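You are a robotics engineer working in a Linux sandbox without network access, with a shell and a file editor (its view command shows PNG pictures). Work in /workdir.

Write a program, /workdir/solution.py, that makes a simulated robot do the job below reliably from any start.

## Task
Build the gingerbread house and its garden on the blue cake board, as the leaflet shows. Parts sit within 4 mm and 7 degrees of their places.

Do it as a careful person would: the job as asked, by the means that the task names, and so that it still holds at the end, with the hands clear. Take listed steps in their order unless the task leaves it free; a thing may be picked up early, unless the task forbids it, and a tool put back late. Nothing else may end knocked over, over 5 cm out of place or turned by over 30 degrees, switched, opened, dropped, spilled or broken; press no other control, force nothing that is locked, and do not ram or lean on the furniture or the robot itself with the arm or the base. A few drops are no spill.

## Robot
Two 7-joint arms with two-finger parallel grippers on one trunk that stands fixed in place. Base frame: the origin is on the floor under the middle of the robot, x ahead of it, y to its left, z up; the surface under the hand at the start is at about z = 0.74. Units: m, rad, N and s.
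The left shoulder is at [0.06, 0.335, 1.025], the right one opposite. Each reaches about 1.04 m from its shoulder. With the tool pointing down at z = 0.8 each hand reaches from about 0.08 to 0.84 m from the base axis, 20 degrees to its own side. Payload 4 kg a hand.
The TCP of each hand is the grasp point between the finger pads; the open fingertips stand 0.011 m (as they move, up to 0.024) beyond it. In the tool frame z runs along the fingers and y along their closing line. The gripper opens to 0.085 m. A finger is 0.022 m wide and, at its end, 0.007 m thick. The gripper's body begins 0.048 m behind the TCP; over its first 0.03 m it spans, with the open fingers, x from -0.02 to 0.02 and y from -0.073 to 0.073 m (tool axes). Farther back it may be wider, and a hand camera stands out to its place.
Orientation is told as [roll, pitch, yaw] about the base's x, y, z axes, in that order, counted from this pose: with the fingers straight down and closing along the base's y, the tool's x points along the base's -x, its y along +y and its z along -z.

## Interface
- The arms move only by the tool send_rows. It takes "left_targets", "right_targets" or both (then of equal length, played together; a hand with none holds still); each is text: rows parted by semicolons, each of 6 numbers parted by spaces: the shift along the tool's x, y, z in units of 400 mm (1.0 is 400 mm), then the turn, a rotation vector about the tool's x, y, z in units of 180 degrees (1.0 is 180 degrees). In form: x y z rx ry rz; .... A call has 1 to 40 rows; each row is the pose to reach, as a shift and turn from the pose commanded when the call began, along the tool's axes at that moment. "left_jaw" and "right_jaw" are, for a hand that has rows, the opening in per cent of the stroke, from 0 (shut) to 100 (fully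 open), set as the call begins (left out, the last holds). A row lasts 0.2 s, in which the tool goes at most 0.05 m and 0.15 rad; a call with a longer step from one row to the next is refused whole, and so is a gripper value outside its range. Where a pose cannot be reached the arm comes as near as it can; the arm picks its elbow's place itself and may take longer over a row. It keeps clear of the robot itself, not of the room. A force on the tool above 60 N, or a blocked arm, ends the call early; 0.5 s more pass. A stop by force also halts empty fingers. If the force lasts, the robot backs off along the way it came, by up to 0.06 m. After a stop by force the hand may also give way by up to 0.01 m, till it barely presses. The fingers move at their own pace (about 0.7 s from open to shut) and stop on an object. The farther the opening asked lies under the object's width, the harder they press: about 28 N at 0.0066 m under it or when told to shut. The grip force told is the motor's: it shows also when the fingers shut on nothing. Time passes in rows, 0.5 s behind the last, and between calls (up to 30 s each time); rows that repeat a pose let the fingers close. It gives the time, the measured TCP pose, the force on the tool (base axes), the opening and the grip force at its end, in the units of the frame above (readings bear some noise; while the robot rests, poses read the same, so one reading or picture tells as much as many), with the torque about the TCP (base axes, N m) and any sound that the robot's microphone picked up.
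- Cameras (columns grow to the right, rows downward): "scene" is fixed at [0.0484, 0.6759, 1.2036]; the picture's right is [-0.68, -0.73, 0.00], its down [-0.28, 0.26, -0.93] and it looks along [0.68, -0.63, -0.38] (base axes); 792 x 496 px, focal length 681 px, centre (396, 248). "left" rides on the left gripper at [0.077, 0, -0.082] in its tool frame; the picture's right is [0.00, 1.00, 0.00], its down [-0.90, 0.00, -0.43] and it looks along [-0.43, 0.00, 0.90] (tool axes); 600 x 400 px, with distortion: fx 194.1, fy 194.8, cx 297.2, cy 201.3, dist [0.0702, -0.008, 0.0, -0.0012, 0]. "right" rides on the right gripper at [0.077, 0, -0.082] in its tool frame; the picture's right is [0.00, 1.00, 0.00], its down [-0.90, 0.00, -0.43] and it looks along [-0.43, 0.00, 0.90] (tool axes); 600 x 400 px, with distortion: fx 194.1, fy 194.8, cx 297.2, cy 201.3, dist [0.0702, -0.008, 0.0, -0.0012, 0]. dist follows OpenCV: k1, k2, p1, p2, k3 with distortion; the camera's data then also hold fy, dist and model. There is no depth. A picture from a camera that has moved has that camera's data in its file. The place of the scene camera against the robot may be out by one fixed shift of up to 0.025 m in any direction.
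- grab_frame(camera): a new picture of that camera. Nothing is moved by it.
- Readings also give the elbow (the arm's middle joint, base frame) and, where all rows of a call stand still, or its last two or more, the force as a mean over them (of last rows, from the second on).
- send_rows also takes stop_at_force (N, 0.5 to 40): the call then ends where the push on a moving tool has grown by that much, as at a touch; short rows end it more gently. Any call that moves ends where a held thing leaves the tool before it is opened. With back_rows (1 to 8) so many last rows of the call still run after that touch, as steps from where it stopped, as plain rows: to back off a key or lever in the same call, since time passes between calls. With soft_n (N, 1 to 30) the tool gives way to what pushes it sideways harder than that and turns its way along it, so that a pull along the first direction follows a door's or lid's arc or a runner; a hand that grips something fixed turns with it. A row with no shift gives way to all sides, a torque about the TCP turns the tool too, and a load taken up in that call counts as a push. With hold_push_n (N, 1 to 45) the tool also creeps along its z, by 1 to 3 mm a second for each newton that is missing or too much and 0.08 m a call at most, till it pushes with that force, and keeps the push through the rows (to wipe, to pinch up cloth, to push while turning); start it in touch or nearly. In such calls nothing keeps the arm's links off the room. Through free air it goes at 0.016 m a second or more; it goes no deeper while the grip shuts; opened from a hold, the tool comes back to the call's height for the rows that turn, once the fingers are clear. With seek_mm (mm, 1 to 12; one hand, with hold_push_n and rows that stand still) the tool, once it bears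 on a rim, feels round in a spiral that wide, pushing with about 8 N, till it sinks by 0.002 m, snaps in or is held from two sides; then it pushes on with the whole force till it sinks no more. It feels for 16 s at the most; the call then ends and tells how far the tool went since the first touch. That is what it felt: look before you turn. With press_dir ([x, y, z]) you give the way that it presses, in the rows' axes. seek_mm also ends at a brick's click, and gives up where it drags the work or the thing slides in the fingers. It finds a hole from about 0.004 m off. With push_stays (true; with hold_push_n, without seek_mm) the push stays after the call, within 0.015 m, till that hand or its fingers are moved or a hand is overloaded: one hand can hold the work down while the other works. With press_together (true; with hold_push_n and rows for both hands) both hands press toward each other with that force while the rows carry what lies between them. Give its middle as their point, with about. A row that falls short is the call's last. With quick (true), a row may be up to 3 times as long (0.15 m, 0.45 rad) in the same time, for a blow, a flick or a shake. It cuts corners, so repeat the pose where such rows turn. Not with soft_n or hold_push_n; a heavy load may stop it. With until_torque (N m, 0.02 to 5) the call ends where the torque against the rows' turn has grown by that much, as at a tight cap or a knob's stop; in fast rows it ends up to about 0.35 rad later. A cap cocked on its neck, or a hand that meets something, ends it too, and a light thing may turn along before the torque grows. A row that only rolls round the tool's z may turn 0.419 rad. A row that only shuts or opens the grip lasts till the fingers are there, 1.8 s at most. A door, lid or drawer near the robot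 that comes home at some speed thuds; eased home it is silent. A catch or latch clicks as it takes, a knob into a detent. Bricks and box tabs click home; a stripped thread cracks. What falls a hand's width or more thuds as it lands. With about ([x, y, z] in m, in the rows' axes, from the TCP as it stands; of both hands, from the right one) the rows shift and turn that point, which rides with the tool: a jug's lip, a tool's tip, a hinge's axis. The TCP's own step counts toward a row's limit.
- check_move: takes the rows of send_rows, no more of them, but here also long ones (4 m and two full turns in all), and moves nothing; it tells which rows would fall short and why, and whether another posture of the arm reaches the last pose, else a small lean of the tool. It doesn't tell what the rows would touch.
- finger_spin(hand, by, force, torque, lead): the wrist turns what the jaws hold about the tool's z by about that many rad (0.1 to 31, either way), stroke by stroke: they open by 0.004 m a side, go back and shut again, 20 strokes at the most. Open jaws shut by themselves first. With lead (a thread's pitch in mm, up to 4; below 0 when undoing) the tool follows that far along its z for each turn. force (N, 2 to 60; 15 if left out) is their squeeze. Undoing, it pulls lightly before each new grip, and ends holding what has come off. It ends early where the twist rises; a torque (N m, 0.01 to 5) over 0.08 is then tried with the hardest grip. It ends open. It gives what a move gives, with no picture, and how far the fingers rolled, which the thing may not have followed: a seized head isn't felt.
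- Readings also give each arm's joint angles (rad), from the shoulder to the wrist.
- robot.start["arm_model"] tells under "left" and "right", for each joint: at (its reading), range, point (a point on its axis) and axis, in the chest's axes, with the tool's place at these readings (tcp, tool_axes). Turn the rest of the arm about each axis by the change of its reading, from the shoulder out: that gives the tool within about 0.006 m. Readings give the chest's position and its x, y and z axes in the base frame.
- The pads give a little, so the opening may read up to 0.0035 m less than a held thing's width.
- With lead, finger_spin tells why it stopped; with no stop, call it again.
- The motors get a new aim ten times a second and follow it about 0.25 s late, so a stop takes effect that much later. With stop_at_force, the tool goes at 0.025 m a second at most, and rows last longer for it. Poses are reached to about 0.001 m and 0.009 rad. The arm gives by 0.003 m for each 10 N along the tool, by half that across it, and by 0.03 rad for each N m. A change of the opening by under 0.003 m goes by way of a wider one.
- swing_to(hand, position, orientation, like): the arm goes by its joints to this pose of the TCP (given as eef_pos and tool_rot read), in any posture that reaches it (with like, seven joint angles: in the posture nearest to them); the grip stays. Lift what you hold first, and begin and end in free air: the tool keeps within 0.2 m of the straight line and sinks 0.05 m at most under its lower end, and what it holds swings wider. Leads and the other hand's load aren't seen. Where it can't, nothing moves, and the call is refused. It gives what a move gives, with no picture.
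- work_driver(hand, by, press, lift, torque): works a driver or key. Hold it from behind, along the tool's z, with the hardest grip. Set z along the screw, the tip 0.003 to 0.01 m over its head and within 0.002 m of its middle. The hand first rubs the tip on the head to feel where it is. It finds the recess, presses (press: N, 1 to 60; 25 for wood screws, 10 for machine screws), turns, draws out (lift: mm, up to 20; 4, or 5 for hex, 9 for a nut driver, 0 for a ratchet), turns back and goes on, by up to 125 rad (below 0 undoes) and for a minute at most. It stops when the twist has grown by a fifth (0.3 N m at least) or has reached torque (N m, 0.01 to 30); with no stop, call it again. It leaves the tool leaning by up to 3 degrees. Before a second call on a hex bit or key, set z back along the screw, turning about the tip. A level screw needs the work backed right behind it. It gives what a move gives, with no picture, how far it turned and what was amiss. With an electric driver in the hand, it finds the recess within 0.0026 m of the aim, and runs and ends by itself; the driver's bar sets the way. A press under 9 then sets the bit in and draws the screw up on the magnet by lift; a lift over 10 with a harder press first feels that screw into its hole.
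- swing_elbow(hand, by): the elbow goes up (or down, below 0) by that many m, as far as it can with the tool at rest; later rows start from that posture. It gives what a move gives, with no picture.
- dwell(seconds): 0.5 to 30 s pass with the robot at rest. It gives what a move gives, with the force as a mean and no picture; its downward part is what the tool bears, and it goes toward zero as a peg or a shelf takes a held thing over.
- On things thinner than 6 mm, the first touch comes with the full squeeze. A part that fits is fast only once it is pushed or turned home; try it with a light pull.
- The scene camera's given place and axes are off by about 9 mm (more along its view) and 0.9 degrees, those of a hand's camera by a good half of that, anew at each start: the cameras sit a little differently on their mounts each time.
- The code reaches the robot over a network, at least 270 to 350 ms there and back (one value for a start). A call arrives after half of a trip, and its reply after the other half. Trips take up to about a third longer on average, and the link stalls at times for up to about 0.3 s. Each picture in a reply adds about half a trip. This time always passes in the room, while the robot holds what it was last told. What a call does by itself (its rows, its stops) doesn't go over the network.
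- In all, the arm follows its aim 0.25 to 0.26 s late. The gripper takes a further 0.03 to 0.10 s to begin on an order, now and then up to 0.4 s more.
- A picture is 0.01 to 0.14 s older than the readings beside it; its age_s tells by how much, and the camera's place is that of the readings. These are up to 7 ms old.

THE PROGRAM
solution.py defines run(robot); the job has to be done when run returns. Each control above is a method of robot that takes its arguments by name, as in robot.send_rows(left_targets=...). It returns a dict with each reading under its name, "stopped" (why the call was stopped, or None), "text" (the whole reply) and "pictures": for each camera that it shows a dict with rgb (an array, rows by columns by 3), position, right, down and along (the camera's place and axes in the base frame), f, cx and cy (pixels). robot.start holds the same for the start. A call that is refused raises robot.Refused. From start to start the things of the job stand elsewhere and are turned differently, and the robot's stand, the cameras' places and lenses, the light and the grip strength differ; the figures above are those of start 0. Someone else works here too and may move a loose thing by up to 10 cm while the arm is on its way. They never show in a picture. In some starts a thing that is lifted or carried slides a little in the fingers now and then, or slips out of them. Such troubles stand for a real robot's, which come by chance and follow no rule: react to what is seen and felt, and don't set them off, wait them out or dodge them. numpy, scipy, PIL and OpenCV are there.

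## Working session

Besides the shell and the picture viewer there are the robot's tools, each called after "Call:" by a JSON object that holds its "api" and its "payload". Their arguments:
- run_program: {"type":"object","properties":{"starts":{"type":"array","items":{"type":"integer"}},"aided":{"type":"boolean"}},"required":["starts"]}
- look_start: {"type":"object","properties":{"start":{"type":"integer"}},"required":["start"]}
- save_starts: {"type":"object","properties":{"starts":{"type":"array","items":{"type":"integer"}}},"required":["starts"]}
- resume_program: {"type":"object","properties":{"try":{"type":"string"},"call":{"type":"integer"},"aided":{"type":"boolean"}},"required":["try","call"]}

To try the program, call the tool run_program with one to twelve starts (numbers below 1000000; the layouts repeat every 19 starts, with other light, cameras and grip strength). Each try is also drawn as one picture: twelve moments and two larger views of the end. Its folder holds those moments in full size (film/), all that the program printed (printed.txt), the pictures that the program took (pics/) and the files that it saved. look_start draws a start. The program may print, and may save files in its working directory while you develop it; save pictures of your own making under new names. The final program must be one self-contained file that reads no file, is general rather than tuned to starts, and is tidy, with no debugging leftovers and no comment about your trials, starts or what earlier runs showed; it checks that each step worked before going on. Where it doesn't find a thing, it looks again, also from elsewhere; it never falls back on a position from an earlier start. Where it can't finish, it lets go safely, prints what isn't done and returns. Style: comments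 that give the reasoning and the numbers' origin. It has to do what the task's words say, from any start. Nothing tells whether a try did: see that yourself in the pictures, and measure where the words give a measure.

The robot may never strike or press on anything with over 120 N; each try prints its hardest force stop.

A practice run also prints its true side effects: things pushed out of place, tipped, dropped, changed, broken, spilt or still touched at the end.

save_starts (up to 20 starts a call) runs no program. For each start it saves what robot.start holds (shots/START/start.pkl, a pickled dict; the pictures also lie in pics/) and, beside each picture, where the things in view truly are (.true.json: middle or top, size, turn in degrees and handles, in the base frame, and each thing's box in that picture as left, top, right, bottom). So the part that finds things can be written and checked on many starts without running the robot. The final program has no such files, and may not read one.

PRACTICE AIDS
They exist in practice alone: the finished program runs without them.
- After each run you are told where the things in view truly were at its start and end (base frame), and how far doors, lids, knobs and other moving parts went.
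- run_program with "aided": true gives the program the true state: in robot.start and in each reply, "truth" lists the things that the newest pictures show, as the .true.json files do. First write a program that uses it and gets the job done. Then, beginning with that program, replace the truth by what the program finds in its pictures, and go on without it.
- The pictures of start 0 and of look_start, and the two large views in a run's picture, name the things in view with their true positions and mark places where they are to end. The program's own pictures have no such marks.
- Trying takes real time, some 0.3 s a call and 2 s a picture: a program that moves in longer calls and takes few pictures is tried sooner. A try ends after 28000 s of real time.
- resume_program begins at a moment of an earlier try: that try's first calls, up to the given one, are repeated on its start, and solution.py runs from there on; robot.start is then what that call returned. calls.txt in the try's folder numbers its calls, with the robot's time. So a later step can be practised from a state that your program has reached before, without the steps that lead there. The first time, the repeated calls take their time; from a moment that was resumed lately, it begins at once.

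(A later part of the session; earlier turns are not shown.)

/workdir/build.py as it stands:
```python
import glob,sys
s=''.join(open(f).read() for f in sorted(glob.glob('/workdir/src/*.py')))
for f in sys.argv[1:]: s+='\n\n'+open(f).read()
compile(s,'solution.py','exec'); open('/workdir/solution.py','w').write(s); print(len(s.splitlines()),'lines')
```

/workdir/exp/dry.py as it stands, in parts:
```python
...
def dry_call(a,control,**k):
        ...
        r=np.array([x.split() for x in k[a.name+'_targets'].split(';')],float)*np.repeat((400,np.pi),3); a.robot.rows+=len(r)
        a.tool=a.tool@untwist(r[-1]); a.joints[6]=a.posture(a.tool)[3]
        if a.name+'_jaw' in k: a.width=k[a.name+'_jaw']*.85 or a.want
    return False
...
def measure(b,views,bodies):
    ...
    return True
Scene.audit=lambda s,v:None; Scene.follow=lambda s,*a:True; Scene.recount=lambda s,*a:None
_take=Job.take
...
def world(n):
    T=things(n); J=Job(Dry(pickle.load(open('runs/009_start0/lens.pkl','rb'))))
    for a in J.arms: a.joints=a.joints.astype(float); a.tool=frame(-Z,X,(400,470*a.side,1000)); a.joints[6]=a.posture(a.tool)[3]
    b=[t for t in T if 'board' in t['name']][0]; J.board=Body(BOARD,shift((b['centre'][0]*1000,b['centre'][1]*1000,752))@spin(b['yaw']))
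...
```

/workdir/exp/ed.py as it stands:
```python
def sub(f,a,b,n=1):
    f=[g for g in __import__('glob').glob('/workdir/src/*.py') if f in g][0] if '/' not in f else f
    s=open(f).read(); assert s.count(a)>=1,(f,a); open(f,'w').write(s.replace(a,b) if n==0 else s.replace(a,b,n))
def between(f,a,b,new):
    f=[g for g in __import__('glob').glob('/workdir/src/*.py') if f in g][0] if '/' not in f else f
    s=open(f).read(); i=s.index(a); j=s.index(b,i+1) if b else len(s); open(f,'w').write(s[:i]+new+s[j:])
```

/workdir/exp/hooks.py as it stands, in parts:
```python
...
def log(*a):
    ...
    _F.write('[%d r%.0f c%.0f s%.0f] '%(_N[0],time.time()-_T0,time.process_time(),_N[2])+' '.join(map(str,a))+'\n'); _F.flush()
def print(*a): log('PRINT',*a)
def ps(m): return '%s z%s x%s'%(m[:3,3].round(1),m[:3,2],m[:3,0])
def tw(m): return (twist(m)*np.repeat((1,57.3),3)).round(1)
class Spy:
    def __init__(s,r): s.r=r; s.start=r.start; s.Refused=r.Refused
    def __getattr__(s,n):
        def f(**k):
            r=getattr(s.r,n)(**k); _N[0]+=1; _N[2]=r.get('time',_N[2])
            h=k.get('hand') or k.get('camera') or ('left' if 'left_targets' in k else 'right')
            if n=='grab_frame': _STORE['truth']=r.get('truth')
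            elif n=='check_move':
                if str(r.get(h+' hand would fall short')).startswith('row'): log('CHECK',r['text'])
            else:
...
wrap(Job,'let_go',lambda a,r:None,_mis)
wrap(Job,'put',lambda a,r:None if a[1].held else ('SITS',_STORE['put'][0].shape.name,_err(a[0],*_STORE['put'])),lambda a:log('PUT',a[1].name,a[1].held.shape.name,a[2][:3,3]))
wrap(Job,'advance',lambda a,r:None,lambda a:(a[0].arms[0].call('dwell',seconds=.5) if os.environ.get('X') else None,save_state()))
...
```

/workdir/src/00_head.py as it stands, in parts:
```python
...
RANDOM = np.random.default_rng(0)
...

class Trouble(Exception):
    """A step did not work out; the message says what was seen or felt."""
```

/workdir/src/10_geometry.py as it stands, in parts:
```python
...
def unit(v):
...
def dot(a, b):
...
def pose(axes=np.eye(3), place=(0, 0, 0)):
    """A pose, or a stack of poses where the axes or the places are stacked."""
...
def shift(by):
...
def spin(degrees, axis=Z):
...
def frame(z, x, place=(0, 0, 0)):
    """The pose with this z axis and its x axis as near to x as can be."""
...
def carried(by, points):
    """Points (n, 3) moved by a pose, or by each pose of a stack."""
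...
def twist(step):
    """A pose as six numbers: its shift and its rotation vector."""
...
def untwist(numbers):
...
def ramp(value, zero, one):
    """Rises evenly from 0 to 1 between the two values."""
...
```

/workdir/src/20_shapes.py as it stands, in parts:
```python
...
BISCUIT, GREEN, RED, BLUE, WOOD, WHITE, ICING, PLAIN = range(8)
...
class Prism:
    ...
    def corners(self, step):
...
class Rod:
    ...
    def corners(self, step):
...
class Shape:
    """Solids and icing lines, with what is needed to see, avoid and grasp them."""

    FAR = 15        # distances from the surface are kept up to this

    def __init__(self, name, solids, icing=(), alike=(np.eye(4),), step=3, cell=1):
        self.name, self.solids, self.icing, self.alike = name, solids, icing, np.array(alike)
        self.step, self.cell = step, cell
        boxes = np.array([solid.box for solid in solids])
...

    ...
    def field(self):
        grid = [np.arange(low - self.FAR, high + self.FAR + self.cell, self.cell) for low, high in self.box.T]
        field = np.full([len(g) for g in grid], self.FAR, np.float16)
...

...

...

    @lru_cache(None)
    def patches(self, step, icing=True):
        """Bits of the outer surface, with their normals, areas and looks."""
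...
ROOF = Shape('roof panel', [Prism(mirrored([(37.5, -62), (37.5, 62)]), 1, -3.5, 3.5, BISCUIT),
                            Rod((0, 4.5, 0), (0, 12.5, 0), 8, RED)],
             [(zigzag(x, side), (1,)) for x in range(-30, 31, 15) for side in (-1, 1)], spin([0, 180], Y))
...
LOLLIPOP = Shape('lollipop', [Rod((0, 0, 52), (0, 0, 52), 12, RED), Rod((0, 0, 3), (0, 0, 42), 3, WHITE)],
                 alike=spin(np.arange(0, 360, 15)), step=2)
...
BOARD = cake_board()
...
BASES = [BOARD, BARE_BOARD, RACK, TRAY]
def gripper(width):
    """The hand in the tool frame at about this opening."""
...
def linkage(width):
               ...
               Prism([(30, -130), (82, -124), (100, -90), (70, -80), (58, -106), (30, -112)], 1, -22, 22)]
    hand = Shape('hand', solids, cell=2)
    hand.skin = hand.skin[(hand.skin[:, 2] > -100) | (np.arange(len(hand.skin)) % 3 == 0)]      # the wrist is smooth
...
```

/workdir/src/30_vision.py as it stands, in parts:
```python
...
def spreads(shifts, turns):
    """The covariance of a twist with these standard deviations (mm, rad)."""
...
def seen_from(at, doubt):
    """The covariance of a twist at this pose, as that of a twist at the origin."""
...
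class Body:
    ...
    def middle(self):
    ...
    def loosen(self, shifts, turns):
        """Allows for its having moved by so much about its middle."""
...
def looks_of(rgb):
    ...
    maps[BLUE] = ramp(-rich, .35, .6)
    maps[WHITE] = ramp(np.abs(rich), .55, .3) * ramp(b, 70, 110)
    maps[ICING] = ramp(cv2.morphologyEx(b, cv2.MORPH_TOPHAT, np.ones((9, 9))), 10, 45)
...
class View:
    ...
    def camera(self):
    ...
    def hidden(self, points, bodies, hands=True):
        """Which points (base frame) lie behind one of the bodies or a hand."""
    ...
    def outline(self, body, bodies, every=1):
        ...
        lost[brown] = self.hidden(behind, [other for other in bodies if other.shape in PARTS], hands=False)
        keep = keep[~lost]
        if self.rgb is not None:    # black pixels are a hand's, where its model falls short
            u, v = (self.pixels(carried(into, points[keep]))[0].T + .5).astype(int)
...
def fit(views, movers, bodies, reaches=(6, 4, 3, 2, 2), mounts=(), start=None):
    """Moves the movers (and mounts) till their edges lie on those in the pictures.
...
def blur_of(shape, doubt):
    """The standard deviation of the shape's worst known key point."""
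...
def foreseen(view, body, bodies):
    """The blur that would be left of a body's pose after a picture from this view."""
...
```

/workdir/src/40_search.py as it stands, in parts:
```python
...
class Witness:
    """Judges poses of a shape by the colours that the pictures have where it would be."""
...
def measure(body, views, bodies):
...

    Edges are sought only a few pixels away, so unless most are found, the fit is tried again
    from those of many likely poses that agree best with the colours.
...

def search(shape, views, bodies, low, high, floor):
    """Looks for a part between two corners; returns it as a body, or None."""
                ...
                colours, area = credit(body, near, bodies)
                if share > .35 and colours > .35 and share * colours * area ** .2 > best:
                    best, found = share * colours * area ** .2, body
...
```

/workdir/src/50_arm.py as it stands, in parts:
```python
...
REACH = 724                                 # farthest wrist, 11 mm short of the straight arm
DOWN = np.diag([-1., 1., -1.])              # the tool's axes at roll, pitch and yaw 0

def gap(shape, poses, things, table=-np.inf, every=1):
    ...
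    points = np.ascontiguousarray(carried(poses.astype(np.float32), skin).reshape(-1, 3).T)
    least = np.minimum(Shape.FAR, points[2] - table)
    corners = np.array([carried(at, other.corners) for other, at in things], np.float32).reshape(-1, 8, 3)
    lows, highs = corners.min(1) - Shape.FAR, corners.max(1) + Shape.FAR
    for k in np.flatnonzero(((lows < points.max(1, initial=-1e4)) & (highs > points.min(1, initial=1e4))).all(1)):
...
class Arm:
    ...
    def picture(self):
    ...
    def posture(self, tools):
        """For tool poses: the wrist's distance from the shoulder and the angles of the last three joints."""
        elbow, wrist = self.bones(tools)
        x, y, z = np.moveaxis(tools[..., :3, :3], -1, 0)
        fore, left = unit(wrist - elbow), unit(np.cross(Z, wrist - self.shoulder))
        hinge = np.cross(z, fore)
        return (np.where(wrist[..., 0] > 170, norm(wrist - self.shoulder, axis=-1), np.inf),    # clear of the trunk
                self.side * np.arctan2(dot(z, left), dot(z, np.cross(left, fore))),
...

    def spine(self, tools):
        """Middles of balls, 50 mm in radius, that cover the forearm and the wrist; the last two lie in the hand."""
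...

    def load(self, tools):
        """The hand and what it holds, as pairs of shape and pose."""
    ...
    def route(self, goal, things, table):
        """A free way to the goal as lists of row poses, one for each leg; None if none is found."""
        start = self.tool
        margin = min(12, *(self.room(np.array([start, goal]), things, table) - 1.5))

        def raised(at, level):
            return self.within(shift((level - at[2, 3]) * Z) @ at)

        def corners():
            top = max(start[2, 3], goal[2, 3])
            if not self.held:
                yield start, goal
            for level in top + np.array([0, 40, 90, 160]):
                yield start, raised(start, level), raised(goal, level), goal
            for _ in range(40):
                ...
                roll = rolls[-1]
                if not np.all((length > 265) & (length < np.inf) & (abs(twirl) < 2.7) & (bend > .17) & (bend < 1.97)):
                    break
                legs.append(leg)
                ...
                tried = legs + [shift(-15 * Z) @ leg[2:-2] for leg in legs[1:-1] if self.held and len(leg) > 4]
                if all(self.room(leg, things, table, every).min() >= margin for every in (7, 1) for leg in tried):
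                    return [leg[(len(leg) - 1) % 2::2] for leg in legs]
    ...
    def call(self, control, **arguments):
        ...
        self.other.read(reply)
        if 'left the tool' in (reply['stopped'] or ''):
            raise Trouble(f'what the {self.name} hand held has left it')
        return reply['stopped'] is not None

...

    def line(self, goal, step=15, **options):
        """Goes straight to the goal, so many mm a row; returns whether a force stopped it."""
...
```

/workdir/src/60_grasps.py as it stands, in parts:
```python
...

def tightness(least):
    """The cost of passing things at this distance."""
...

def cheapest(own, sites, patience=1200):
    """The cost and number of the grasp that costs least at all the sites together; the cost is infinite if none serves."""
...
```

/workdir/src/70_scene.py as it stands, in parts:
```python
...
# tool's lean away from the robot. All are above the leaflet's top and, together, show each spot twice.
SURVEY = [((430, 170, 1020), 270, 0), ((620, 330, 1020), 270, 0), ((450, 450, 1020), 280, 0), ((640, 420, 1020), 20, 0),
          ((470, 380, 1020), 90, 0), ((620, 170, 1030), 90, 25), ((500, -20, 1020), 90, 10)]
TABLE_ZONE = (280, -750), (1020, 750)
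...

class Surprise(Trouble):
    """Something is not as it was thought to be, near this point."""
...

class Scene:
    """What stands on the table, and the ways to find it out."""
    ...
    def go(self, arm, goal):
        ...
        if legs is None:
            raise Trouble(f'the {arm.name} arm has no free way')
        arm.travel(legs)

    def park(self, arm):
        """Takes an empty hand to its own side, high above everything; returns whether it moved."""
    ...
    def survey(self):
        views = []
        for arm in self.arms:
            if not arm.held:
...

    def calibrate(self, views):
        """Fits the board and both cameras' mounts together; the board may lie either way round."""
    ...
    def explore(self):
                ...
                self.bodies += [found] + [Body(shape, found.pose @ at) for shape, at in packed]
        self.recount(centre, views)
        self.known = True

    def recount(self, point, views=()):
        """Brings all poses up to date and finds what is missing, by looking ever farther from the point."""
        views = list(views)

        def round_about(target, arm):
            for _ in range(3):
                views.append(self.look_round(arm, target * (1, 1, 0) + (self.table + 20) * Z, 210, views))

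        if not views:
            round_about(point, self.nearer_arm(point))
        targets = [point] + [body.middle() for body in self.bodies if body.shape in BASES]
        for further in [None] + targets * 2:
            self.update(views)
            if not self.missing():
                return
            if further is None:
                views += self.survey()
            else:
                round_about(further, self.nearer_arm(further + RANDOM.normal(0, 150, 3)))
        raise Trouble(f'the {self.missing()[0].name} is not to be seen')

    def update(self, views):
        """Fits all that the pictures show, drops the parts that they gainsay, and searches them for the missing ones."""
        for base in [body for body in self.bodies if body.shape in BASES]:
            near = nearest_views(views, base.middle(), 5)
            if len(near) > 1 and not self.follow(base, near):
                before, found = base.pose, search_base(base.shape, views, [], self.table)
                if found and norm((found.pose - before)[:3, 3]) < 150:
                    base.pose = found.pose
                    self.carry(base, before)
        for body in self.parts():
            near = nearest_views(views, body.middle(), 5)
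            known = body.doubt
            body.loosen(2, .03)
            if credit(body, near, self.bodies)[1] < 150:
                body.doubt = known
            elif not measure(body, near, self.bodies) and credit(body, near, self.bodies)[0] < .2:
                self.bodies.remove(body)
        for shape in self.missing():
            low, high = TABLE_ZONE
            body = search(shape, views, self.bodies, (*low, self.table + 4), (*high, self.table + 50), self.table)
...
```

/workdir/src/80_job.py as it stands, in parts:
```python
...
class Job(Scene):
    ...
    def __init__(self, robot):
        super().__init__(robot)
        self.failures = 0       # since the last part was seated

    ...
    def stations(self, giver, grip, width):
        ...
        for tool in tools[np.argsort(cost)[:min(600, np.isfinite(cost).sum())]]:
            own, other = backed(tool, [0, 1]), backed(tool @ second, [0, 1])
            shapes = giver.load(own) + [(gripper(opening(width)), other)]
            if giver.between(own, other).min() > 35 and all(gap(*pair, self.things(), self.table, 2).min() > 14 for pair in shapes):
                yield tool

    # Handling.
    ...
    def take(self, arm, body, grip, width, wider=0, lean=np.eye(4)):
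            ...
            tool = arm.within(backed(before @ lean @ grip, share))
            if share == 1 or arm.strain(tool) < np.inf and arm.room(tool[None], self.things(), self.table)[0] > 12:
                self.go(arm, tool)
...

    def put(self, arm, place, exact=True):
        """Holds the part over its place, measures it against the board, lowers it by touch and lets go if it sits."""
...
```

View /workdir/tmp/b.png

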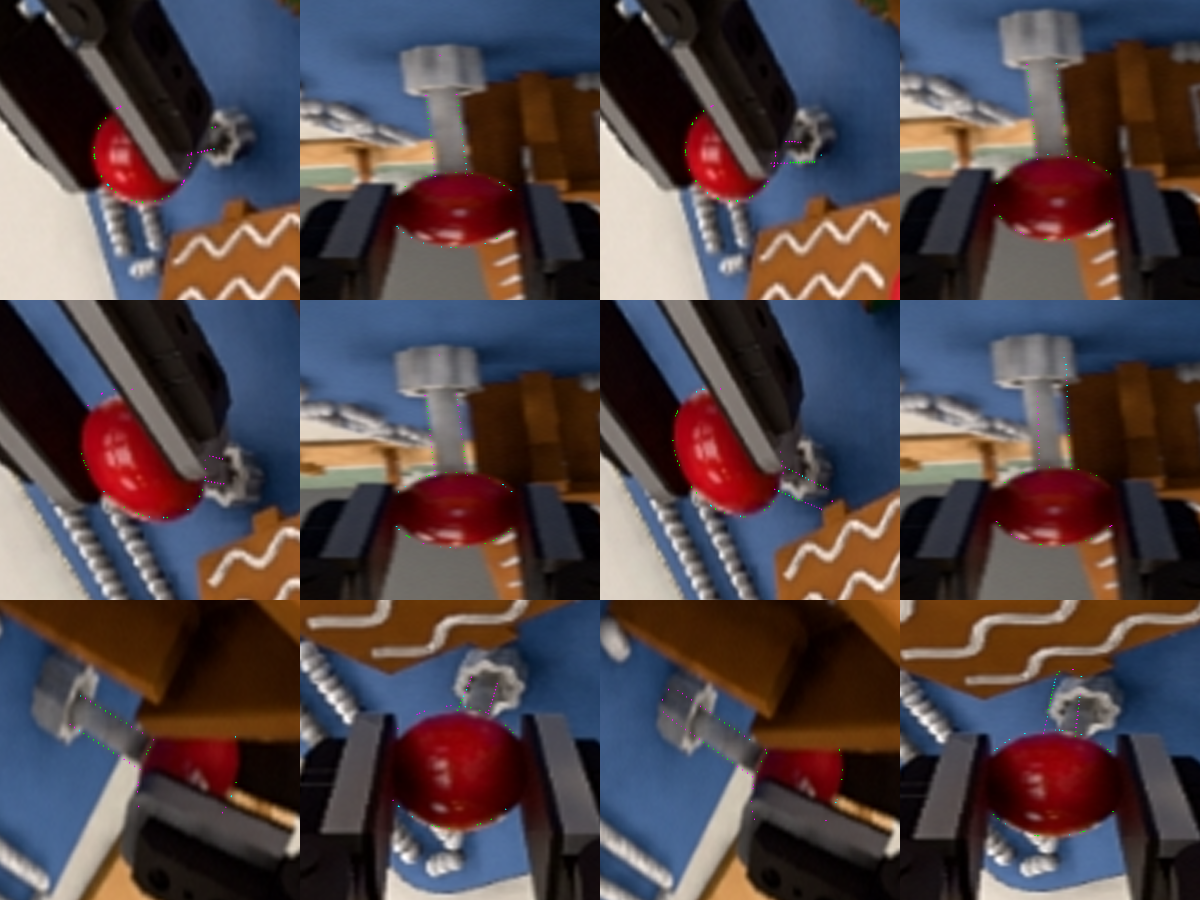

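```bash
cd /workdir && export OMP_NUM_THREADS=1 OPENBLAS_NUM_THREADS=1; python - <<'EOF'
exec(open('exp/ed.py').read())
# ---- head
sub('head','''class Trouble(Exception):
    """A step did not work out; the message says what was seen or felt."""
''','''class Trouble(Exception):
    """A step did not work out. The message says what was seen or felt; the point, if any, where things have changed."""

    def __init__(self, message, point=None):
        super().__init__(message)
        self.point = point
''')
between('scene','class Surprise','class Scene','')
for f in ('scene','job'): sub(f,'Surprise(','Trouble(',0)
# ---- shapes
sub('shapes','''    FAR = 15        # distances from the surface are kept up to this

    def __init__(self, name, solids, icing=(), alike=(np.eye(4),), step=3, cell=1):''','''    def __init__(self, name, solids, icing=(), alike=(np.eye(4),), step=3, cell=1, far=15):''')
sub('shapes',"self.step, self.cell = step, cell","self.step, self.cell, self.far = step, cell, far    # of edge points; of the distance grid; how far that reaches")
sub('shapes',"self.FAR","self.far",0)
sub('shapes',"Shape('hand', solids, cell=2)","Shape('hand', solids, cell=2, far=30)")
sub('shapes',"@lru_cache(None)\ndef linkage","@lru_cache(12)\ndef linkage")
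# ---- vision
sub('vision',"ramp(b, 70, 110)","ramp(b, 50, 90)")
sub('vision','''        keep = keep[~lost]
''','''        # Nor a stick against the beads: the line of sight is followed down to 2 mm above the board.
        for board in (other for other in bodies if other.shape is BOARD and other is not body):
            white = ~lost & (look[keep] == WHITE)
            sights = unit(beside[white] - self.camera[:3, 3])
            lengths = (beside[white, 2] - board.pose[2, 3] - 2) / np.maximum(-sights[:, 2], .1)
            lost[white] = self.hidden(beside[white] + lengths[:, None] * sights, [board], hands=False)
        keep = keep[~lost]
''')
between('search','    Edges are sought only','def search(shape','''    The fit is tried with a short and a long reach for the edges and, unless most of them are
    found, again from those of many likely poses that agree best with the colours.
    """
    known, best, result = (body.pose, body.doubt), (0, 0), None

    def starts():
        yield known[0], (2, 2, 2)
        yield known[0], (6, 4, 3, 2, 2)
        if best[1] < .65:
            steps = RANDOM.multivariate_normal(np.zeros(6), known[1], 3000) * RANDOM.choice((1, 2, 5), (3000, 1))
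            poses = known[0] @ untwist(steps)
            witness = Witness(body.shape, views, [other for other in bodies if other is not body], body.arm)
            for at in poses[np.argsort(-witness.judge(poses, 100)[0])[:4]]:
                yield at, (5, 3, 2, 2)

    for start, reaches in starts():
        body.pose, body.doubt = known
        shown, share = fit(views, [body], bodies, reaches, start=start)[0]
        colours = credit(body, views, bodies)[0]
        if shown > 12 and share > .4 and colours > .1 and share * (1 + min(colours, 1)) > 1.03 * best[0]:
            best, result = (share * (1 + min(colours, 1)), share), (body.pose, body.doubt)
    body.pose, body.doubt = result or known
    return result is not None


''')
sub('search',"if share > .35 and colours > .35 and","if share > .4 and colours > .25 and")
# ---- arm
sub('50_arm',"least = np.minimum(Shape.FAR, points[2] - table)","least = np.minimum(30, points[2] - table)")
sub('50_arm',"lows, highs = corners.min(1) - Shape.FAR, corners.max(1) + Shape.FAR","far = np.array([other.far for other, _ in things], np.float32)[:, None]\n    lows, highs = corners.min(1) - far, corners.max(1) + far")
sub('50_arm',"DOWN = np.diag","MARGINS = np.array([12, 24, 30])            # wanted on the way: to things, to the other hand, between the links\nDOWN = np.diag")
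sub('50_arm','''        """For tool poses: the wrist's distance from the shoulder and the angles of the last three joints."""''',
'''        """For tool poses: the wrist's distance from the shoulder and the angles of the last three joints.

        The distance counts as infinite near the trunk, and where the upper arm stands so nearly
        upright that the shoulder might turn over.
        """''')
sub('50_arm',"return (np.where(wrist[..., 0] > 170, norm(wrist - self.shoulder, axis=-1), np.inf),    # clear of the trunk",
"""sound = (wrist[..., 0] > 170) & (dot(elbow - self.shoulder, np.cross(left, Z)) > 85)
        return (np.where(sound, norm(wrist - self.shoulder, axis=-1), np.inf),""")
between('50_arm','    def spine','    def load','''    def spine(self, tools, elbow=None):
        """Middles of balls, 50 mm in radius, that cover the forearm and the wrist; the last two lie in the hand."""
        highest, wrist = (point[..., None, :] for point in self.bones(tools))
        elbow = highest if elbow is None else elbow
        return np.concatenate([elbow + np.linspace(0, .8, 5)[:, None] * (wrist - elbow),
                               carried(tools, np.outer((-WRIST, -250, -190, -120, -50), Z))], -2)

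    def room(self, tools, things, table, every=1, others=None):
        """For each tool pose, the three distances that MARGINS names; the other tool may be at other poses than now."""
        other = self.other
        spines = other.spine(other.tool[None], other.elbow) if others is None else other.spine(others)
        apart = norm(self.spine(tools)[:, :, None, None] - spines, axis=-1) - 100
        apart[:, -2:, :, -2:] = np.inf
        loads = [other.load(at) for at in ([other.tool] if others is None else others)]
        things, hands = things + [pair for load in loads for pair in load[1:]], [load[0] for load in loads]
        return np.c_[np.min([gap(*pair, things, table, every) for pair in self.load(tools)], 0),
                     np.min([gap(*pair, hands, every=every) for pair in self.load(tools)], 0), apart.min((1, 2, 3))]

''')
sub('50_arm','''        start = self.tool
        margin = min(12, *(self.room(np.array([start, goal]), things, table) - 1.5))
''','''        start = self.tool
        ends = np.array([start, goal])
        rooms = self.room(ends, things, table)
        if rooms[1].min() < 0:
            return None

        def free(leg, every):
            """Next to a tight start or goal the margins are as small as they are there."""
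            away = norm(leg[:, None, :3, 3] - ends[:, :3, 3], axis=-1)
            margins = np.minimum(MARGINS, (rooms - 2 + .15 * np.maximum(away - 20, 0)[..., None]).min(1))
            return np.all(self.room(leg, things, table, every) >= margins)
''')
sub('50_arm',"if all(self.room(leg, things, table, every).min() >= margin for every in (7, 1) for leg in tried):","if all(free(leg, every) for every in (7, 1) for leg in tried):")
sub('50_arm',"""                if not np.all((length > 265) & (length < np.inf) & (abs(twirl) < 2.7) & (bend > .17) & (bend < 1.97)):
""","""                sound = (length > 265) & (length < np.inf) & (abs(twirl) < 2.7) & (bend > .17) & (bend < 1.97)
                if not np.all(sound | (norm(leg[:, :3, 3] - start[:3, 3], axis=1) < 30) & (self.strain(start) == np.inf)):
""")
sub('50_arm','''        if 'left the tool' in (reply['stopped'] or ''):
            raise Trouble(f'what the {self.name} hand held has left it')
''','''        for arm in (self, self.other):
            if arm.held and (arm.width < 3 or f'left the tool' in (reply['stopped'] or '')):
                raise Trouble(f'the {arm.held.shape.name} has slipped in the {arm.name} hand', arm.held.middle())
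''')
sub('50_arm',"f'left the tool'","'left the tool'")
sub('50_arm','''    def line(self''','''    def unwind(self, home):
        """Should the shoulder or the wrist have turned over, only a swing by the joints gets it back."""
        if self.joints[1] < 0 or abs(self.joints[2]) > 1.5 or self.joints[5] < 0:
            self.line(self.within(shift(max(home[2, 3] - self.tool[2, 3], 0) * Z) @ self.tool))
            angles = Rotation.from_matrix(home[:3, :3] @ DOWN).as_euler('xyz')
            self.call('swing_to', hand=self.name, position=(home[:3, 3] / 1000).tolist(), orientation=angles.tolist(),
                      like=[-.3, .35, 0, 1.5, 0, 1.3, float(self.posture(home)[3])])

    def line(self''')
sub('grasps',"def tightness(least)","def tightness(least)")
sub('grasps',"def cheapest(own, sites, patience=1200):","def cheapest(own, sites, patience=700):")
EOF
python - <<'EOF'
exec(open('/workdir/exp/ed.py').read())
between('scene','    def park','    def calibrate','''    def home(self, arm):
        """A place on the arm's own side, high above everything."""
        return frame(-Z, X, (450, 480 * arm.side, 980))

    def park(self, arm):
        """Takes an empty hand home; returns whether it moved."""
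        home = self.home(arm)
        legs = not arm.held and norm((arm.tool - home)[:3, 3]) > 20 and arm.route(home, self.things(), self.table)
        if legs:
            arm.travel(legs)
        return bool(legs)

    def survey(self):
        views = []
        for arm in self.arms:
            if not arm.held:
                self.park(arm.other)
                for place, bearing, lean in SURVEY:
                    tool = shift(np.multiply(place, (1, arm.side, 1))) @ spin(-lean, Y) @ spin(bearing * arm.side) @ frame(-Z, X)
                    legs = arm.route(tool, self.things(), self.table)
                    if legs:
                        arm.travel(legs)
                        arm.jaws(85)
                        views.append(arm.picture())
        return views

    def viewpoints(self, arm, target, near, far, floor, busy=None):
        """Tool poses that are free and have the target in the part of the picture that the fingers leave open.

        They keep clear of the other arm at the busy poses, if given. Those that are easy to get to come first.
        """
        count = 3000
        turns = frame(RANDOM.normal(0, .55, (count, 3)) * (1, 1, 0) - Z, RANDOM.normal(size=(count, 3)))
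        rays = unit(RANDOM.uniform((-.8, -.55, 1), (.8, 0, 1), (count, 3))) * RANDOM.uniform(near, far, (count, 1))
        tools = shift(target - carried(turns @ arm.mount.pose, rays[:, None])[:, 0]) @ turns
        effort = arm.strain(tools) / 2 + abs(arm.posture(tools)[3] - arm.joints[6]) / 3 + RANDOM.uniform(0, 2, count)
        effort[tools[:, 2, 3] < floor + 25] = np.inf
        return self.clear(arm, tools[np.argsort(effort)[:min(300, np.isfinite(effort).sum())]], floor, busy)

    def clear(self, arm, tools, floor, busy=None):
        """Those of the tool poses that have more than the margins."""
        for every in (11, 2):
            tools = tools[np.all(arm.room(tools, self.things(), floor, every, busy) > MARGINS + (2, 4, 15), axis=1)]
        return tools

    def visit(self, arm, tools):
        """Takes a picture from the first of these poses that the arm gets to."""
        for tool in tools[:8]:
            if np.array_equal(tool, arm.tool):
                return arm.picture()
            legs = arm.route(tool, self.things(), self.table)
            if legs:
                arm.travel(legs)
                return arm.picture()
        raise Trouble(f'the {arm.name} hand finds no place to look from')

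    def look_round(self, arm, target, near, views):
        """Looks at a point from as different a side and with as different a turn of the hand as can be.

        The hand stays higher than a gable, since it is not known where things are.
        """
        self.park(arm.other)
        tools = self.viewpoints(arm, target, near, 1.45 * near, self.table + 110)
        if len(tools) < 5:
            tools = np.concatenate([tools, self.viewpoints(arm, target, 1.4 * near, 2.5 * near, self.table + 110)])
        new = [np.min([norm(eye[:3, 3] - view.camera[:3, 3]) / near + norm(eye[:3, :3] - view.camera[:3, :3]) / 2
                       for view in views if view.arm is arm] or [0]) for eye in tools @ arm.mount.pose]
        return self.visit(arm, tools[np.argsort(np.negative(new), kind='stable')])

    def look_at(self, arm, body, busy=None, stay=False):
        """Looks at a body from where a picture adds most to what is known of it; that may be where the hand is."""
        near = 90 + .6 * body.shape.radius
        tools = self.viewpoints(arm, body.middle(), near, near + 90, self.table + 20, busy)[:25]
        if len(tools) < 10:
            tools = np.concatenate([tools, self.viewpoints(arm, body.middle(), near + 60, near + 250, self.table + 20, busy)[:15]])
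        if stay:
            tools = np.concatenate([self.clear(arm, arm.tool[None], self.table, busy), tools])
        blurs = [foreseen(arm.view(tool), body, self.bodies) for tool in tools]
        return self.visit(arm, tools[np.argsort(blurs * np.linspace(1, 1.3, len(tools)))])

    def inspect(self, arm, body, sharp, views=(), busy=None):
        """Looks at a part till its pose is known to so many mm, three times at most; returns the views."""
        views, doubt = list(views), body.doubt
        for count in range(3):
            views.append(self.look_at(arm, body, busy, stay=not any(view.arm is arm for view in views)))
            body.doubt = doubt
            seen = measure(body, views, self.bodies)
            if seen and blur_of(body.shape, body.doubt) < sharp * (1 + .4 * count):
                break
            if not seen:
                self.audit(views[-1:])
        if not seen:
            raise Trouble(f'the {body.shape.name} is not seen where it should be', body.middle())
        return views

    def audit(self, views):
        """Makes sure that no part has left its place; 150 square pixels are about a tenth of a fence seen from near."""
        for body in self.parts():
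            colours, area = credit(body, views, self.bodies)
            if colours < -.55 and area > 150:
                raise Trouble(f'the {body.shape.name} is no longer where it was', body.middle())

    def over(self, base, at, point, rim=0):
        """Whether a point is over the board or a rack at this pose."""
        return np.all(abs(carried(inv(at), point[None])[0] - base.shape.middle)[:2] < np.ptp(base.shape.box, axis=0)[:2] / 2 + rim)

    def carry(self, base, before):
        """Takes along what stood on the board or a rack when that has moved."""
        for body in self.parts():
            if self.over(base, before, body.middle()):
                body.pose = base.pose @ inv(before) @ body.pose

    def follow(self, base, views, movers=()):
        """Fits the board or a rack anew, since a touch may shift it; returns False if it is not there."""
        before = base.pose
        base.loosen((3, 3, .4), (.001, .001, .02))
        shown, share = fit(views, [base, *movers], self.bodies)[0]
        if share < .45 or shown < 30:
            base.pose = before
        self.carry(base, before)
        return share >= .45 or shown < 30

''')
between('scene','    def recount',None,'''    def recount(self, point, views=()):
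        """Brings all poses up to date and finds what is missing, looking ever farther from the point."""
        spots = [point] + [body.middle() for body in self.bodies if body.shape in BASES]
        views = list(views)
        for spot in [point, None, *spots]:
            if spot is None:
                views += self.survey()
            elif spot is not point or len(views) < 3 or self.missing() and len(views) > 30 or self.known:
                arm = self.nearer_arm(spot + RANDOM.normal(0, 100, 3) * bool(views))
                for _ in range(3):
                    views.append(self.look_round(arm, spot * (1, 1, 0) + (self.table + 20) * Z, 210, views))
            views = views[-24:]
            self.update(views, point if spot is None else spot)
            if not self.missing():
                return
        raise Trouble(f'the {self.missing()[0].name} is not to be seen', point)

    def update(self, views, point):
        """Fits all that the pictures show, and searches them for the parts that they do not bear out."""
        for base in [body for body in self.bodies if body.shape in BASES]:
            near = nearest_views(views, base.middle(), 5)
            if len(near) > 1 and not self.follow(base, near):
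                before, found = base.pose, search_base(base.shape, views, [], self.table)
                if found and norm((found.pose - before)[:3, 3]) < 150:
                    base.pose = found.pose
                    self.carry(base, before)
        unsure = []
        for body in self.parts():
            near = nearest_views(views, body.middle(), 4)
            if credit(body, near, self.bodies)[1] > 150:
                body.loosen(2, .03)
                if not measure(body, near, self.bodies):
                    unsure += [body] * (credit(body, near, self.bodies)[0] > 0)
                    self.bodies.remove(body)
        # Near the point a part may lie on top of others; elsewhere it lies on the table or a rack.
        for low, high, height in ((point[:2] - 200, point[:2] + 200, 110), (*TABLE_ZONE, 50)):
            for shape in self.missing():
                body = search(shape, views, self.bodies, (*low, self.table + 4), (*high, self.table + height), self.table)
                self.bodies += [body] if body else []
        for body in unsure:     # too unclear to fit, but its colours are there, and it is nowhere else
            self.bodies += [body] * (body.shape in self.missing())
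''')
sub('scene','''            if spot is None:
                views += self.survey()
            elif spot is not point or len(views) < 3 or self.missing() and len(views) > 30 or self.known:
''','''            if spot is None:
                views += self.survey()
            else:
''')
sub('scene',"    def recount(self, point, views=()):","    def recount(self, point):")
sub('scene',"        views = list(views)\n        for spot","        views = []\n        for spot")
sub('scene',"        self.recount(centre, views)\n        self.known = True\n","        self.update(views)\n        self.known = True\n")
sub('scene',"def update(self, views, point):","def update(self, views, point=None):")
sub('scene',"""        for low, high, height in ((point[:2] - 200, point[:2] + 200, 110), (*TABLE_ZONE, 50)):
""","""        for low, high, height in ([] if point is None else [(point[:2] - 200, point[:2] + 200, 110)]) + [(*TABLE_ZONE, 50)]:
""")
sub('scene',"((430, 170, 1020), 270, 0)","((450, 170, 1010), 270, 0)")
sub('scene',"((450, 450, 1020), 280, 0)","((470, 450, 1010), 280, 0)")
sub('scene',"((470, 380, 1020), 90, 0)","((490, 380, 1010), 90, 0)")

sub('job',"""            own, other = backed(tool, [0, 1]), backed(tool @ second, [0, 1])
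            shapes = giver.load(own) + [(gripper(opening(width)), other)]
            if giver.between(own, other).min() > 35 and all(gap(*pair, self.things(), self.table, 2).min() > 14 for pair in shapes):
                yield tool
""","""            seconds = backed(tool @ second, [0, 1])
            rooms = giver.room(backed(tool, [0, 1]), self.things(), self.table, 2, seconds).min(0)
            if min(rooms[0], gap(gripper(opening(width)), seconds, self.things(), self.table, 2).min()) > 14 and rooms[2] > 40:
                yield tool
""")
sub('job',"if share == 1 or arm.strain(tool) < np.inf and arm.room(tool[None], self.things(), self.table)[0] > 12:","if share == 1 or arm.strain(tool) < np.inf and arm.room(tool[None], self.things(), self.table)[0, 0] > 12:")
between('job','    def put(',None,'''    def put(self, arm, place, exact):
        """Holds the part over its place, measures it against the board, lowers it by touch and lets go if it sits."""
        body, eye = arm.held, arm.other

        def stops():
            cost, twin, lift = self.landing(arm, self.board.pose @ place @ body.shape.alike)
            if cost == np.inf:
                raise Trouble(f'the {body.shape.name} cannot be set down as it lies in the hand')
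            tool = self.board.pose @ place @ body.shape.alike[twin] @ inv(body.pose)
            return np.array([shift(lift * Z) @ tool, tool, backed(tool)])

        busy = stops()
        if not len(self.clear(eye, eye.tool[None], self.table, busy)):
            self.park(eye)
        self.go(arm, busy[0])
        self.expect_slide(arm)
        if exact or self.failures < 4:
            views = self.inspect(eye, body, .65, [arm.picture()], busy)
            self.audit(views)
            self.expect_slide(arm)
            if not self.follow(self.board, views, [body]):
                raise Trouble('the cake board is not where it was', self.board.middle())
        busy = above, tool, _ = stops()
        if norm(twist(inv(arm.tool) @ above)[3:]) > .3 or np.any(eye.room(eye.tool[None], [], self.table, 1, busy) < MARGINS / 2):
            return      # it has turned so far in the fingers that the hands must come anew
        arm.settle(above)
        self.lower(arm, tool, 1.5 if exact else 40)
        if exact:
            body.doubt = body.doubt + seen_from(shift(body.shape.middle), spreads(1.5, .04))
            views = [eye.picture(), arm.picture()]
            self.follow(self.board, views)
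            if not measure(body, views, self.bodies) and credit(body, views, self.bodies)[0] < 0 or self.misfit(body, place) > .75:
                arm.line(above, 4)
                raise Trouble(f'the {body.shape.name} did not go home')
        self.let_go(arm)
        body.loosen(1.2, .03)
        views = [eye.picture(), arm.picture()]
        self.follow(self.board, views)
        self.audit(views)
        if not measure(body, views, self.bodies) or blur_of(body.shape, body.doubt) > 1.5 or exact and self.misfit(body, place) > .6:
            self.park(eye)
            body.loosen(1.5, .04)
            self.inspect(arm, body, .7, views)
        if exact and self.misfit(body, place) > .9:
            raise Trouble(f'the {body.shape.name} does not sit', body.middle())

    def lower(self, arm, tool, beyond):
        """Lowers the held part to where the tool is at this pose, or so many mm beyond, till it touches.

        The hand settles where the part is about to enter. The last 3 mm go so slowly that the arm's lag adds only 4 N.
        """
        entry = headroom(arm.held.shape, tool @ arm.held.pose, self.things(), self.table, 2.5)
        for height, step, force in ((entry, 4, 7), (3, 2.5, 7), (-beyond, 1, 4)):
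            if height <= entry and arm.line(shift(height * Z) @ tool, step, stop_at_force=force):
                return
            if height == entry:
                arm.settle(shift(height * Z) @ tool)

    def bring(self, bodies, place, exact=True):
        """The next move in bringing one of these like parts to a place: picking up, handing over or putting down."""
        shape, arm = bodies[0].shape, self.holder()
        goals = self.board.pose @ place @ shape.alike
        if not arm:
            return self.pick(bodies, goals)
        direct = self.landing(arm, goals)[0]
        if direct > 2 * HANDOVER + 1:
            meeting = Meeting(shape, inv(arm.held.pose), arm.width)
            cost, k, _ = self.choose(shape, {arm.other: meeting}, self.sites(shape, goals, arm.held))
            if cost + HANDOVER < direct:
                return self.hand_over(arm, meeting.grips[k], meeting.widths[k])
        self.put(arm, place, exact)

    def aside(self, body):
        """A free place beside the board where a part can rest, if it is held then as it lies in the hand."""
        shape, count = body.shape, 400
        tilts = {ROOF: [90], LOLLIPOP: [79]}.get(shape, [0, 0, 90])
        poses = spin(RANDOM.uniform(0, 360, count)) @ spin(RANDOM.choice(tilts, count), X)
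        poses = shift(self.spots(count) - np.outer(carried(poses, shape.skin)[..., 2].min(1), Z)) @ poses
        poses = poses[gap(shape, poses, self.things(body), every=3) >= 15]
        poses = poses[np.argsort([gap(gripper(40), frame(-Z, X, at[:3, 3] + 30 * Z)[None], self.things(body), every=9)[0] < 15
                                  for at in poses], kind='stable')][:25]
        if not len(poses):
            raise Trouble(f'there is no room to put the {shape.name} aside')
        costs = [self.landing(body.arm, at @ shape.alike)[0] if body.arm else 0 for at in poses] - 2 * poses[:, 2, 2]
        return inv(self.board.pose) @ poses[np.argmin(costs)]

    def blocker(self, shape, at, but):
        """The part that must go first so that a shape can sink to this pose or rise from it; None if there is none."""
        column = shift(np.outer(np.arange(2, 100, 4), Z)) @ at
        for body in sorted(self.parts(), key=lambda body: -body.middle()[2]):
            loose = body.seat is None
            there = body.pose if loose else self.board.pose @ body.seat
            if body not in but and gap(shape, column, [(body.shape, there)]).min() < (0 if loose else -2.5):
                return self.blocker(body.shape, there, [*but, body]) or body
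        return None

    def advance(self):
        """Makes the next move; returns False when all parts sit."""
        places = sum(self.open_places(), [])
        if len(places) < self.fewest:
            self.fewest, self.failures = len(places), 0
        if not places:
            return False
        (shape, place), arm = places[0], self.holder()
        strays = [body for body in self.parts() if body.seat is None and self.over(self.board, self.board.pose, body.middle(), 10)]
        likes = [arm.held] if arm else [body for body in strays if body.shape is shape][:1]
        likes = likes or [body for body in self.parts() if body.shape is shape and body.seat is None]
        if not likes:
            raise Trouble(f'no {shape.name} is in sight', self.board.middle())
        obstacle = self.blocker(shape, self.board.pose @ place, likes)
        if not arm:
            obstacle = (self.blocker(shape, likes[0].pose, likes[:1]) or obstacle
                        or next((body for body in strays if body.shape is not shape), None))
        if arm and (obstacle or arm.held.shape is not shape):
            self.bring(likes, self.aside(arm.held), exact=False)
        elif obstacle:
            self.bring([obstacle], self.aside(obstacle), exact=False)
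        else:
            self.bring(likes, place)
        return True

    def recover(self, trouble):
        """Finds out how things stand after a trouble."""
        for arm in self.arms:
            if arm.held:
                body, arm.held = arm.held, None
                arm.jaws(0)     # so that the fingers have had time to shut, if they are empty
                if arm.width > 3:
                    arm.held = body
                else:
                    self.bodies.remove(body)
            else:
                arm.unwind(self.home(arm))
        if trouble.point is not None or self.missing():
            self.recount(self.board.middle() if trouble.point is None else trouble.point)

    def build(self):
        """Goes on till a last look shows all parts seated, or till too much has failed in a row."""
        trouble, checked = None, False
        for _ in range(200):
            try:
                if not self.known:
                    self.explore()
                elif trouble:
                    self.recover(trouble)
                trouble = None
                if self.advance():
                    checked = False
                elif checked:
                    return
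                else:
                    self.recount(self.board.middle())
                    checked = True
            except Trouble as error:
                print(f'Trouble: {error}.')
                trouble, self.failures = error, self.failures + 1
                if self.failures > 10:
                    return

    def finish(self):
        for arm in self.arms:
            self.park(arm)


def run(robot):
    job = Job(robot)
    job.build()
    job.finish()
''')
sub('job',"self.failures = 0       # since the last part was seated","self.fewest, self.failures = np.inf, 0      # the fewest open places so far, and the troubles since")
sub('/workdir/exp/hooks.py',"def print(*a): log('PRINT',*a)","""class Enough(Exception): pass
def print(*a):
    log('PRINT',*a); _STORE['tr']=_STORE.get('tr',0)+1
    if _STORE['tr']>TROUBLES: raise Enough()
TROUBLES,MINUTES=10,62""")
sub('/workdir/exp/hooks.py',"        def f(**k):\n","        def f(**k):\n            if time.time()-_T0>60*MINUTES: raise Enough()\n")
sub('/workdir/exp/hooks.py',"log('CHECK',r['text'])","log('CHECK',r['text']); _chk(h,k)")
sub('/workdir/exp/hooks.py',"class Spy:","""def _chk(h,k):
    j=_STORE['job']; a=j.arms[h=='right']; P=a.tool@untwist(np.array([x.split() for x in k[h+'_targets'].split(';')],float)*np.repeat((400,np.pi),3))
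    log('ROOM',a.room(P,j.things(),j.table).round().T.tolist(),'elbow off',[norm(x.elbow-x.bones(x.tool)[0]).round() for x in j.arms],a.joints)
    pickle.dump((h,P,[(x.tool,x.joints,x.elbow) for x in j.arms]),open('chk%d.pkl'%_N[0],'wb'))
class Spy:""")
sub('/workdir/exp/hooks.py',"None if a[1].held else ('SITS'","None if a[1].held or not a[3] else ('SITS'")
sub('/workdir/exp/dry.py',"a.joints[6]=a.posture(a.tool)[3]\n        if","a.joints[6]=a.posture(a.tool)[3]; a.elbow=a.bones(a.tool)[0]\n        if")
sub('/workdir/exp/dry.py',"a.tool=frame(-Z,X,(400,470*a.side,1000));","a.tool=J.home(a); a.elbow=a.bones(a.tool)[0];")
sub('/workdir/exp/dry.py',"Scene.audit=lambda","credit=lambda *a:(1,1000)\nScene.audit=lambda")
EOF
cd /workdir; python build.py exp/hooks.py; (timeout 570 python exp/dry.py 2 > tmp/d2.txt 2>&1 &) ; timeout 570 python exp/dry.py 17 > tmp/d17.txt 2>&1; sleep 20; cat tmp/d2.txt tmp/d17.txt
```

```text
2046 lines
== layout 2 missing []
   take left wall w7 at [ 7. -0. 52.] z [-0.26  0.   -0.97] y [0. 1. 0.] lean 15 wider 0 
   put wall lean 15 blur 0.34 cost 0.8 t8
   take left wall w7 at [-10.   0.  59.] z [ 0. -0. -1.] y [0. 1. 0.] lean 0 wider 0 
   put wall lean 0 blur 0.31 cost 0.0 t10
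   take left window gable w7 at [-3.  0. 87.] z [ 0.26 -0.   -0.97] y [-0. -1.  0.] lean 15 wider 0 
   put window gable lean 15 blur 0.69 cost 0.1 t14
   take left door gable w7 at [-3.  0. 87.] z [ 0.26 -0.   -0.97] y [-0. -1.  0.] lean 15 wider 0 
   put door gable lean 15 blur 0.58 cost 0.1 t19
   take right roof panel w16 at [14. 28. -8.] z [-0.75 -0.5   0.43] y [-0.5  0.  -0.9] lean 60 wider 0 
   put roof panel lean 28 blur 0.23 cost 0.5 t29
   take right roof panel w16 at [ 5. 32.  0.] z [-0.26 -0.97 -0.  ] y [-0. -0.  1.] lean 15 wider 0 
   put roof panel lean 30 blur 0.22 cost 0.4 t30
   take right chimney w24 at [-0. 24. 50.] z [ 0.   -0.97 -0.26] y [1. 0. 0.] lean 15 wider 0 
   put chimney lean 75 blur 0.59 cost 2.7 t33
   take left forked tree half w7 at [-12.   0.  54.] z [ 0. -0. -1.] y [-0. -1.  0.] lean 0 wider 0 
   take right forked tree half w7 at [29. -0. 16.] z [-0.87  0.   -0.5 ] y [-0. -1. -0.] lean 26 wider () HANDOVER [571. 210. 813.]
   take left forked tree half w7 at [-19.   0.  52.] z [ 0.5  -0.   -0.87] y [0. 1. 0.] lean 47 wider () HANDOVER [555. -60. 827.]
   take right forked tree half w7 at [23. -0. 16.] z [-0.87  0.   -0.5 ] y [-0. -1. -0.] lean 38 wider () HANDOVER [511. -37. 810.]
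   take left forked tree half w7 at [-19.   0.  52.] z [ 0.5  -0.   -0.87] y [0. 1. 0.] lean 49 wider () HANDOVER [530. 446. 827.]
   take right forked tree half w7 at [23. -0. 16.] z [-0.87  0.   -0.5 ] y [-0. -1. -0.] lean 45 wider () HANDOVER [569. 242. 805.]
   take left forked tree half w7 at [-19.   0.  52.] z [ 0.5  -0.   -0.87] y [0. 1. 0.] lean 40 wider () HANDOVER [ 520. -361.  828.]
   take right forked tree half w7 at [23. -0. 16.] z [-0.87  0.   -0.5 ] y [-0. -1. -0.] lean 48 wider () HANDOVER [517. -19. 801.]
   take left forked tree half w7 at [-19.   0.  52.] z [ 0.5  -0.   -0.87] y [0. 1. 0.] lean 46 wider () HANDOVER [537. -44. 826.]
   take right forked tree half w7 at [23. -0. 16.] z [-0.87  0.   -0.5 ] y [-0. -1. -0.] lean 52 wider () HANDOVER [525. 396. 800.]
   take left forked tree half w7 at [-19.   0.  52.] z [ 0.5  -0.   -0.87] y [0. 1. 0.] lean 50 wider () HANDOVER [ 534. -203.  831.]
   take right forked tree half w7 at [23. -0. 16.] z [-0.87  0.   -0.5 ] y [-0. -1. -0.] lean 54 wider () HANDOVER [561. 220. 798.]
   take left forked tree half w7 at [-19.   0.  52.] z [ 0.5  -0.   -0.87] y [0. 1. 0.] lean 48 wider () HANDOVER [495.  52. 831.]
   take right forked tree half w7 at [23. -0. 16.] z [-0.87  0.   -0.5 ] y [-0. -1. -0.] lean 47 wider () HANDOVER [514. 200. 801.]
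   take left forked tree half w7 at [-19.   0.  52.] z [ 0.5  -0.   -0.87] y [0. 1. 0.] lean 42 wider () HANDOVER [520. 385. 831.]
   take right forked tree half w7 at [23. -0. 16.] z [-0.87  0.   -0.5 ] y [-0. -1. -0.] lean 46 wider () HANDOVER [511. -68. 801.]
   take left forked tree half w7 at [-19.   0.  52.] z [ 0.5  -0.   -0.87] y [0. 1. 0.] lean 49 wider () HANDOVER [540. 281. 828.]
   take right forked tree half w7 at [23. -0. 16.] z [-0.87  0.   -0.5 ] y [-0. -1. -0.] lean 42 wider () HANDOVER [ 492. -143.  810.]
   take left forked tree half w7 at [-19.   0.  52.] z [ 0.5  -0.   -0.87] y [0. 1. 0.] lean 45 wider () HANDOVER [ 515. -302.  830.]
   take right forked tree half w7 at [23. -0. 16.] z [-0.87  0.   -0.5 ] y [-0. -1. -0.] lean 45 wider () HANDOVER [543. 294. 804.]
   take left forked tree half w7 at [-19.   0.  52.] z [ 0.5  -0.   -0.87] y [0. 1. 0.] lean 40 wider () HANDOVER [608. 279. 833.]
== layout 17 missing []
   take left wall w7 at [10.  0. 47.] z [ 0. -0. -1.] y [0. 1. 0.] lean 0 wider 0 
   put wall lean 0 blur 0.44 cost 0.0 t8
   take left wall w7 at [13. -0. 52.] z [-0.26  0.   -0.97] y [0. 1. 0.] lean 15 wider 0 
   put wall lean 15 blur 0.48 cost 0.1 t10
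   take left door gable w7 at [13. -0. 79.] z [-0.5   0.   -0.87] y [0. 1. 0.] lean 30 wider 0 
   put door gable lean 30 blur 0.54 cost 0.8 t15
   take left window gable w7 at [ 3. -0. 87.] z [-0.26  0.   -0.97] y [-0. -1. -0.] lean 15 wider 0 
   put window gable lean 15 blur 0.90 cost 0.1 t19
   take right roof panel w16 at [14. 28.  8.] z [-0.75 -0.5  -0.43] y [ 0.5  0.  -0.9] lean 60 wider 0 
   put roof panel lean 28 blur 0.28 cost 0.4 t27
   take right roof panel w16 at [ 5. 32.  0.] z [-0.26 -0.97 -0.  ] y [ 0.  0. -1.] lean 15 wider 0 
   put roof panel lean 30 blur 0.21 cost 0.5 t28
   take right lollipop w24 at [ 1. 21. 53.] z [-0.05 -1.   -0.04] y [-0.8  0.1 -0.6] lean 9 wider 0 
   put lollipop lean 9 blur 8.48 cost inf t31
   take right chimney w24 at [-0. -6. 54.] z [ 0.    0.5  -0.87] y [1. 0. 0.] lean 30 wider 0 
   put chimney lean 30 blur 2.06 cost 0.4 t34
   take left forked tree half w7 at [-12.   0.  54.] z [ 0. -0. -1.] y [0. 1. 0.] lean 0 wider 0 
   put forked tree half lean 0 blur 0.73 cost 0.0 t35
   take left forked tree half w7 at [-9. -0. 60.] z [-0.26  0.   -0.97] y [0. 1. 0.] lean 15 wider 0 
   put forked tree half lean 15 blur 0.63 cost 0.4 t36
   take left pointed tree half w7 at [ 3. -0. 96.] z [-0.26  0.   -0.97] y [0. 1. 0.] lean 15 wider 0 
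   put pointed tree half lean 15 blur 0.83 cost 0.8 t38
   take left pointed tree half w7 at [ 6. -0. 95.] z [-0.5   0.   -0.87] y [0. 1. 0.] lean 30 wider 0 
   TROUBLE the right hand finds no place to look from
   TROUBLE the right hand finds no place to look from
   TROUBLE the right hand finds no place to look from
   TROUBLE the right hand finds no place to look from
== done 17 False calls 212 rows 1398 pics 90 cpu 62 MB 252
```

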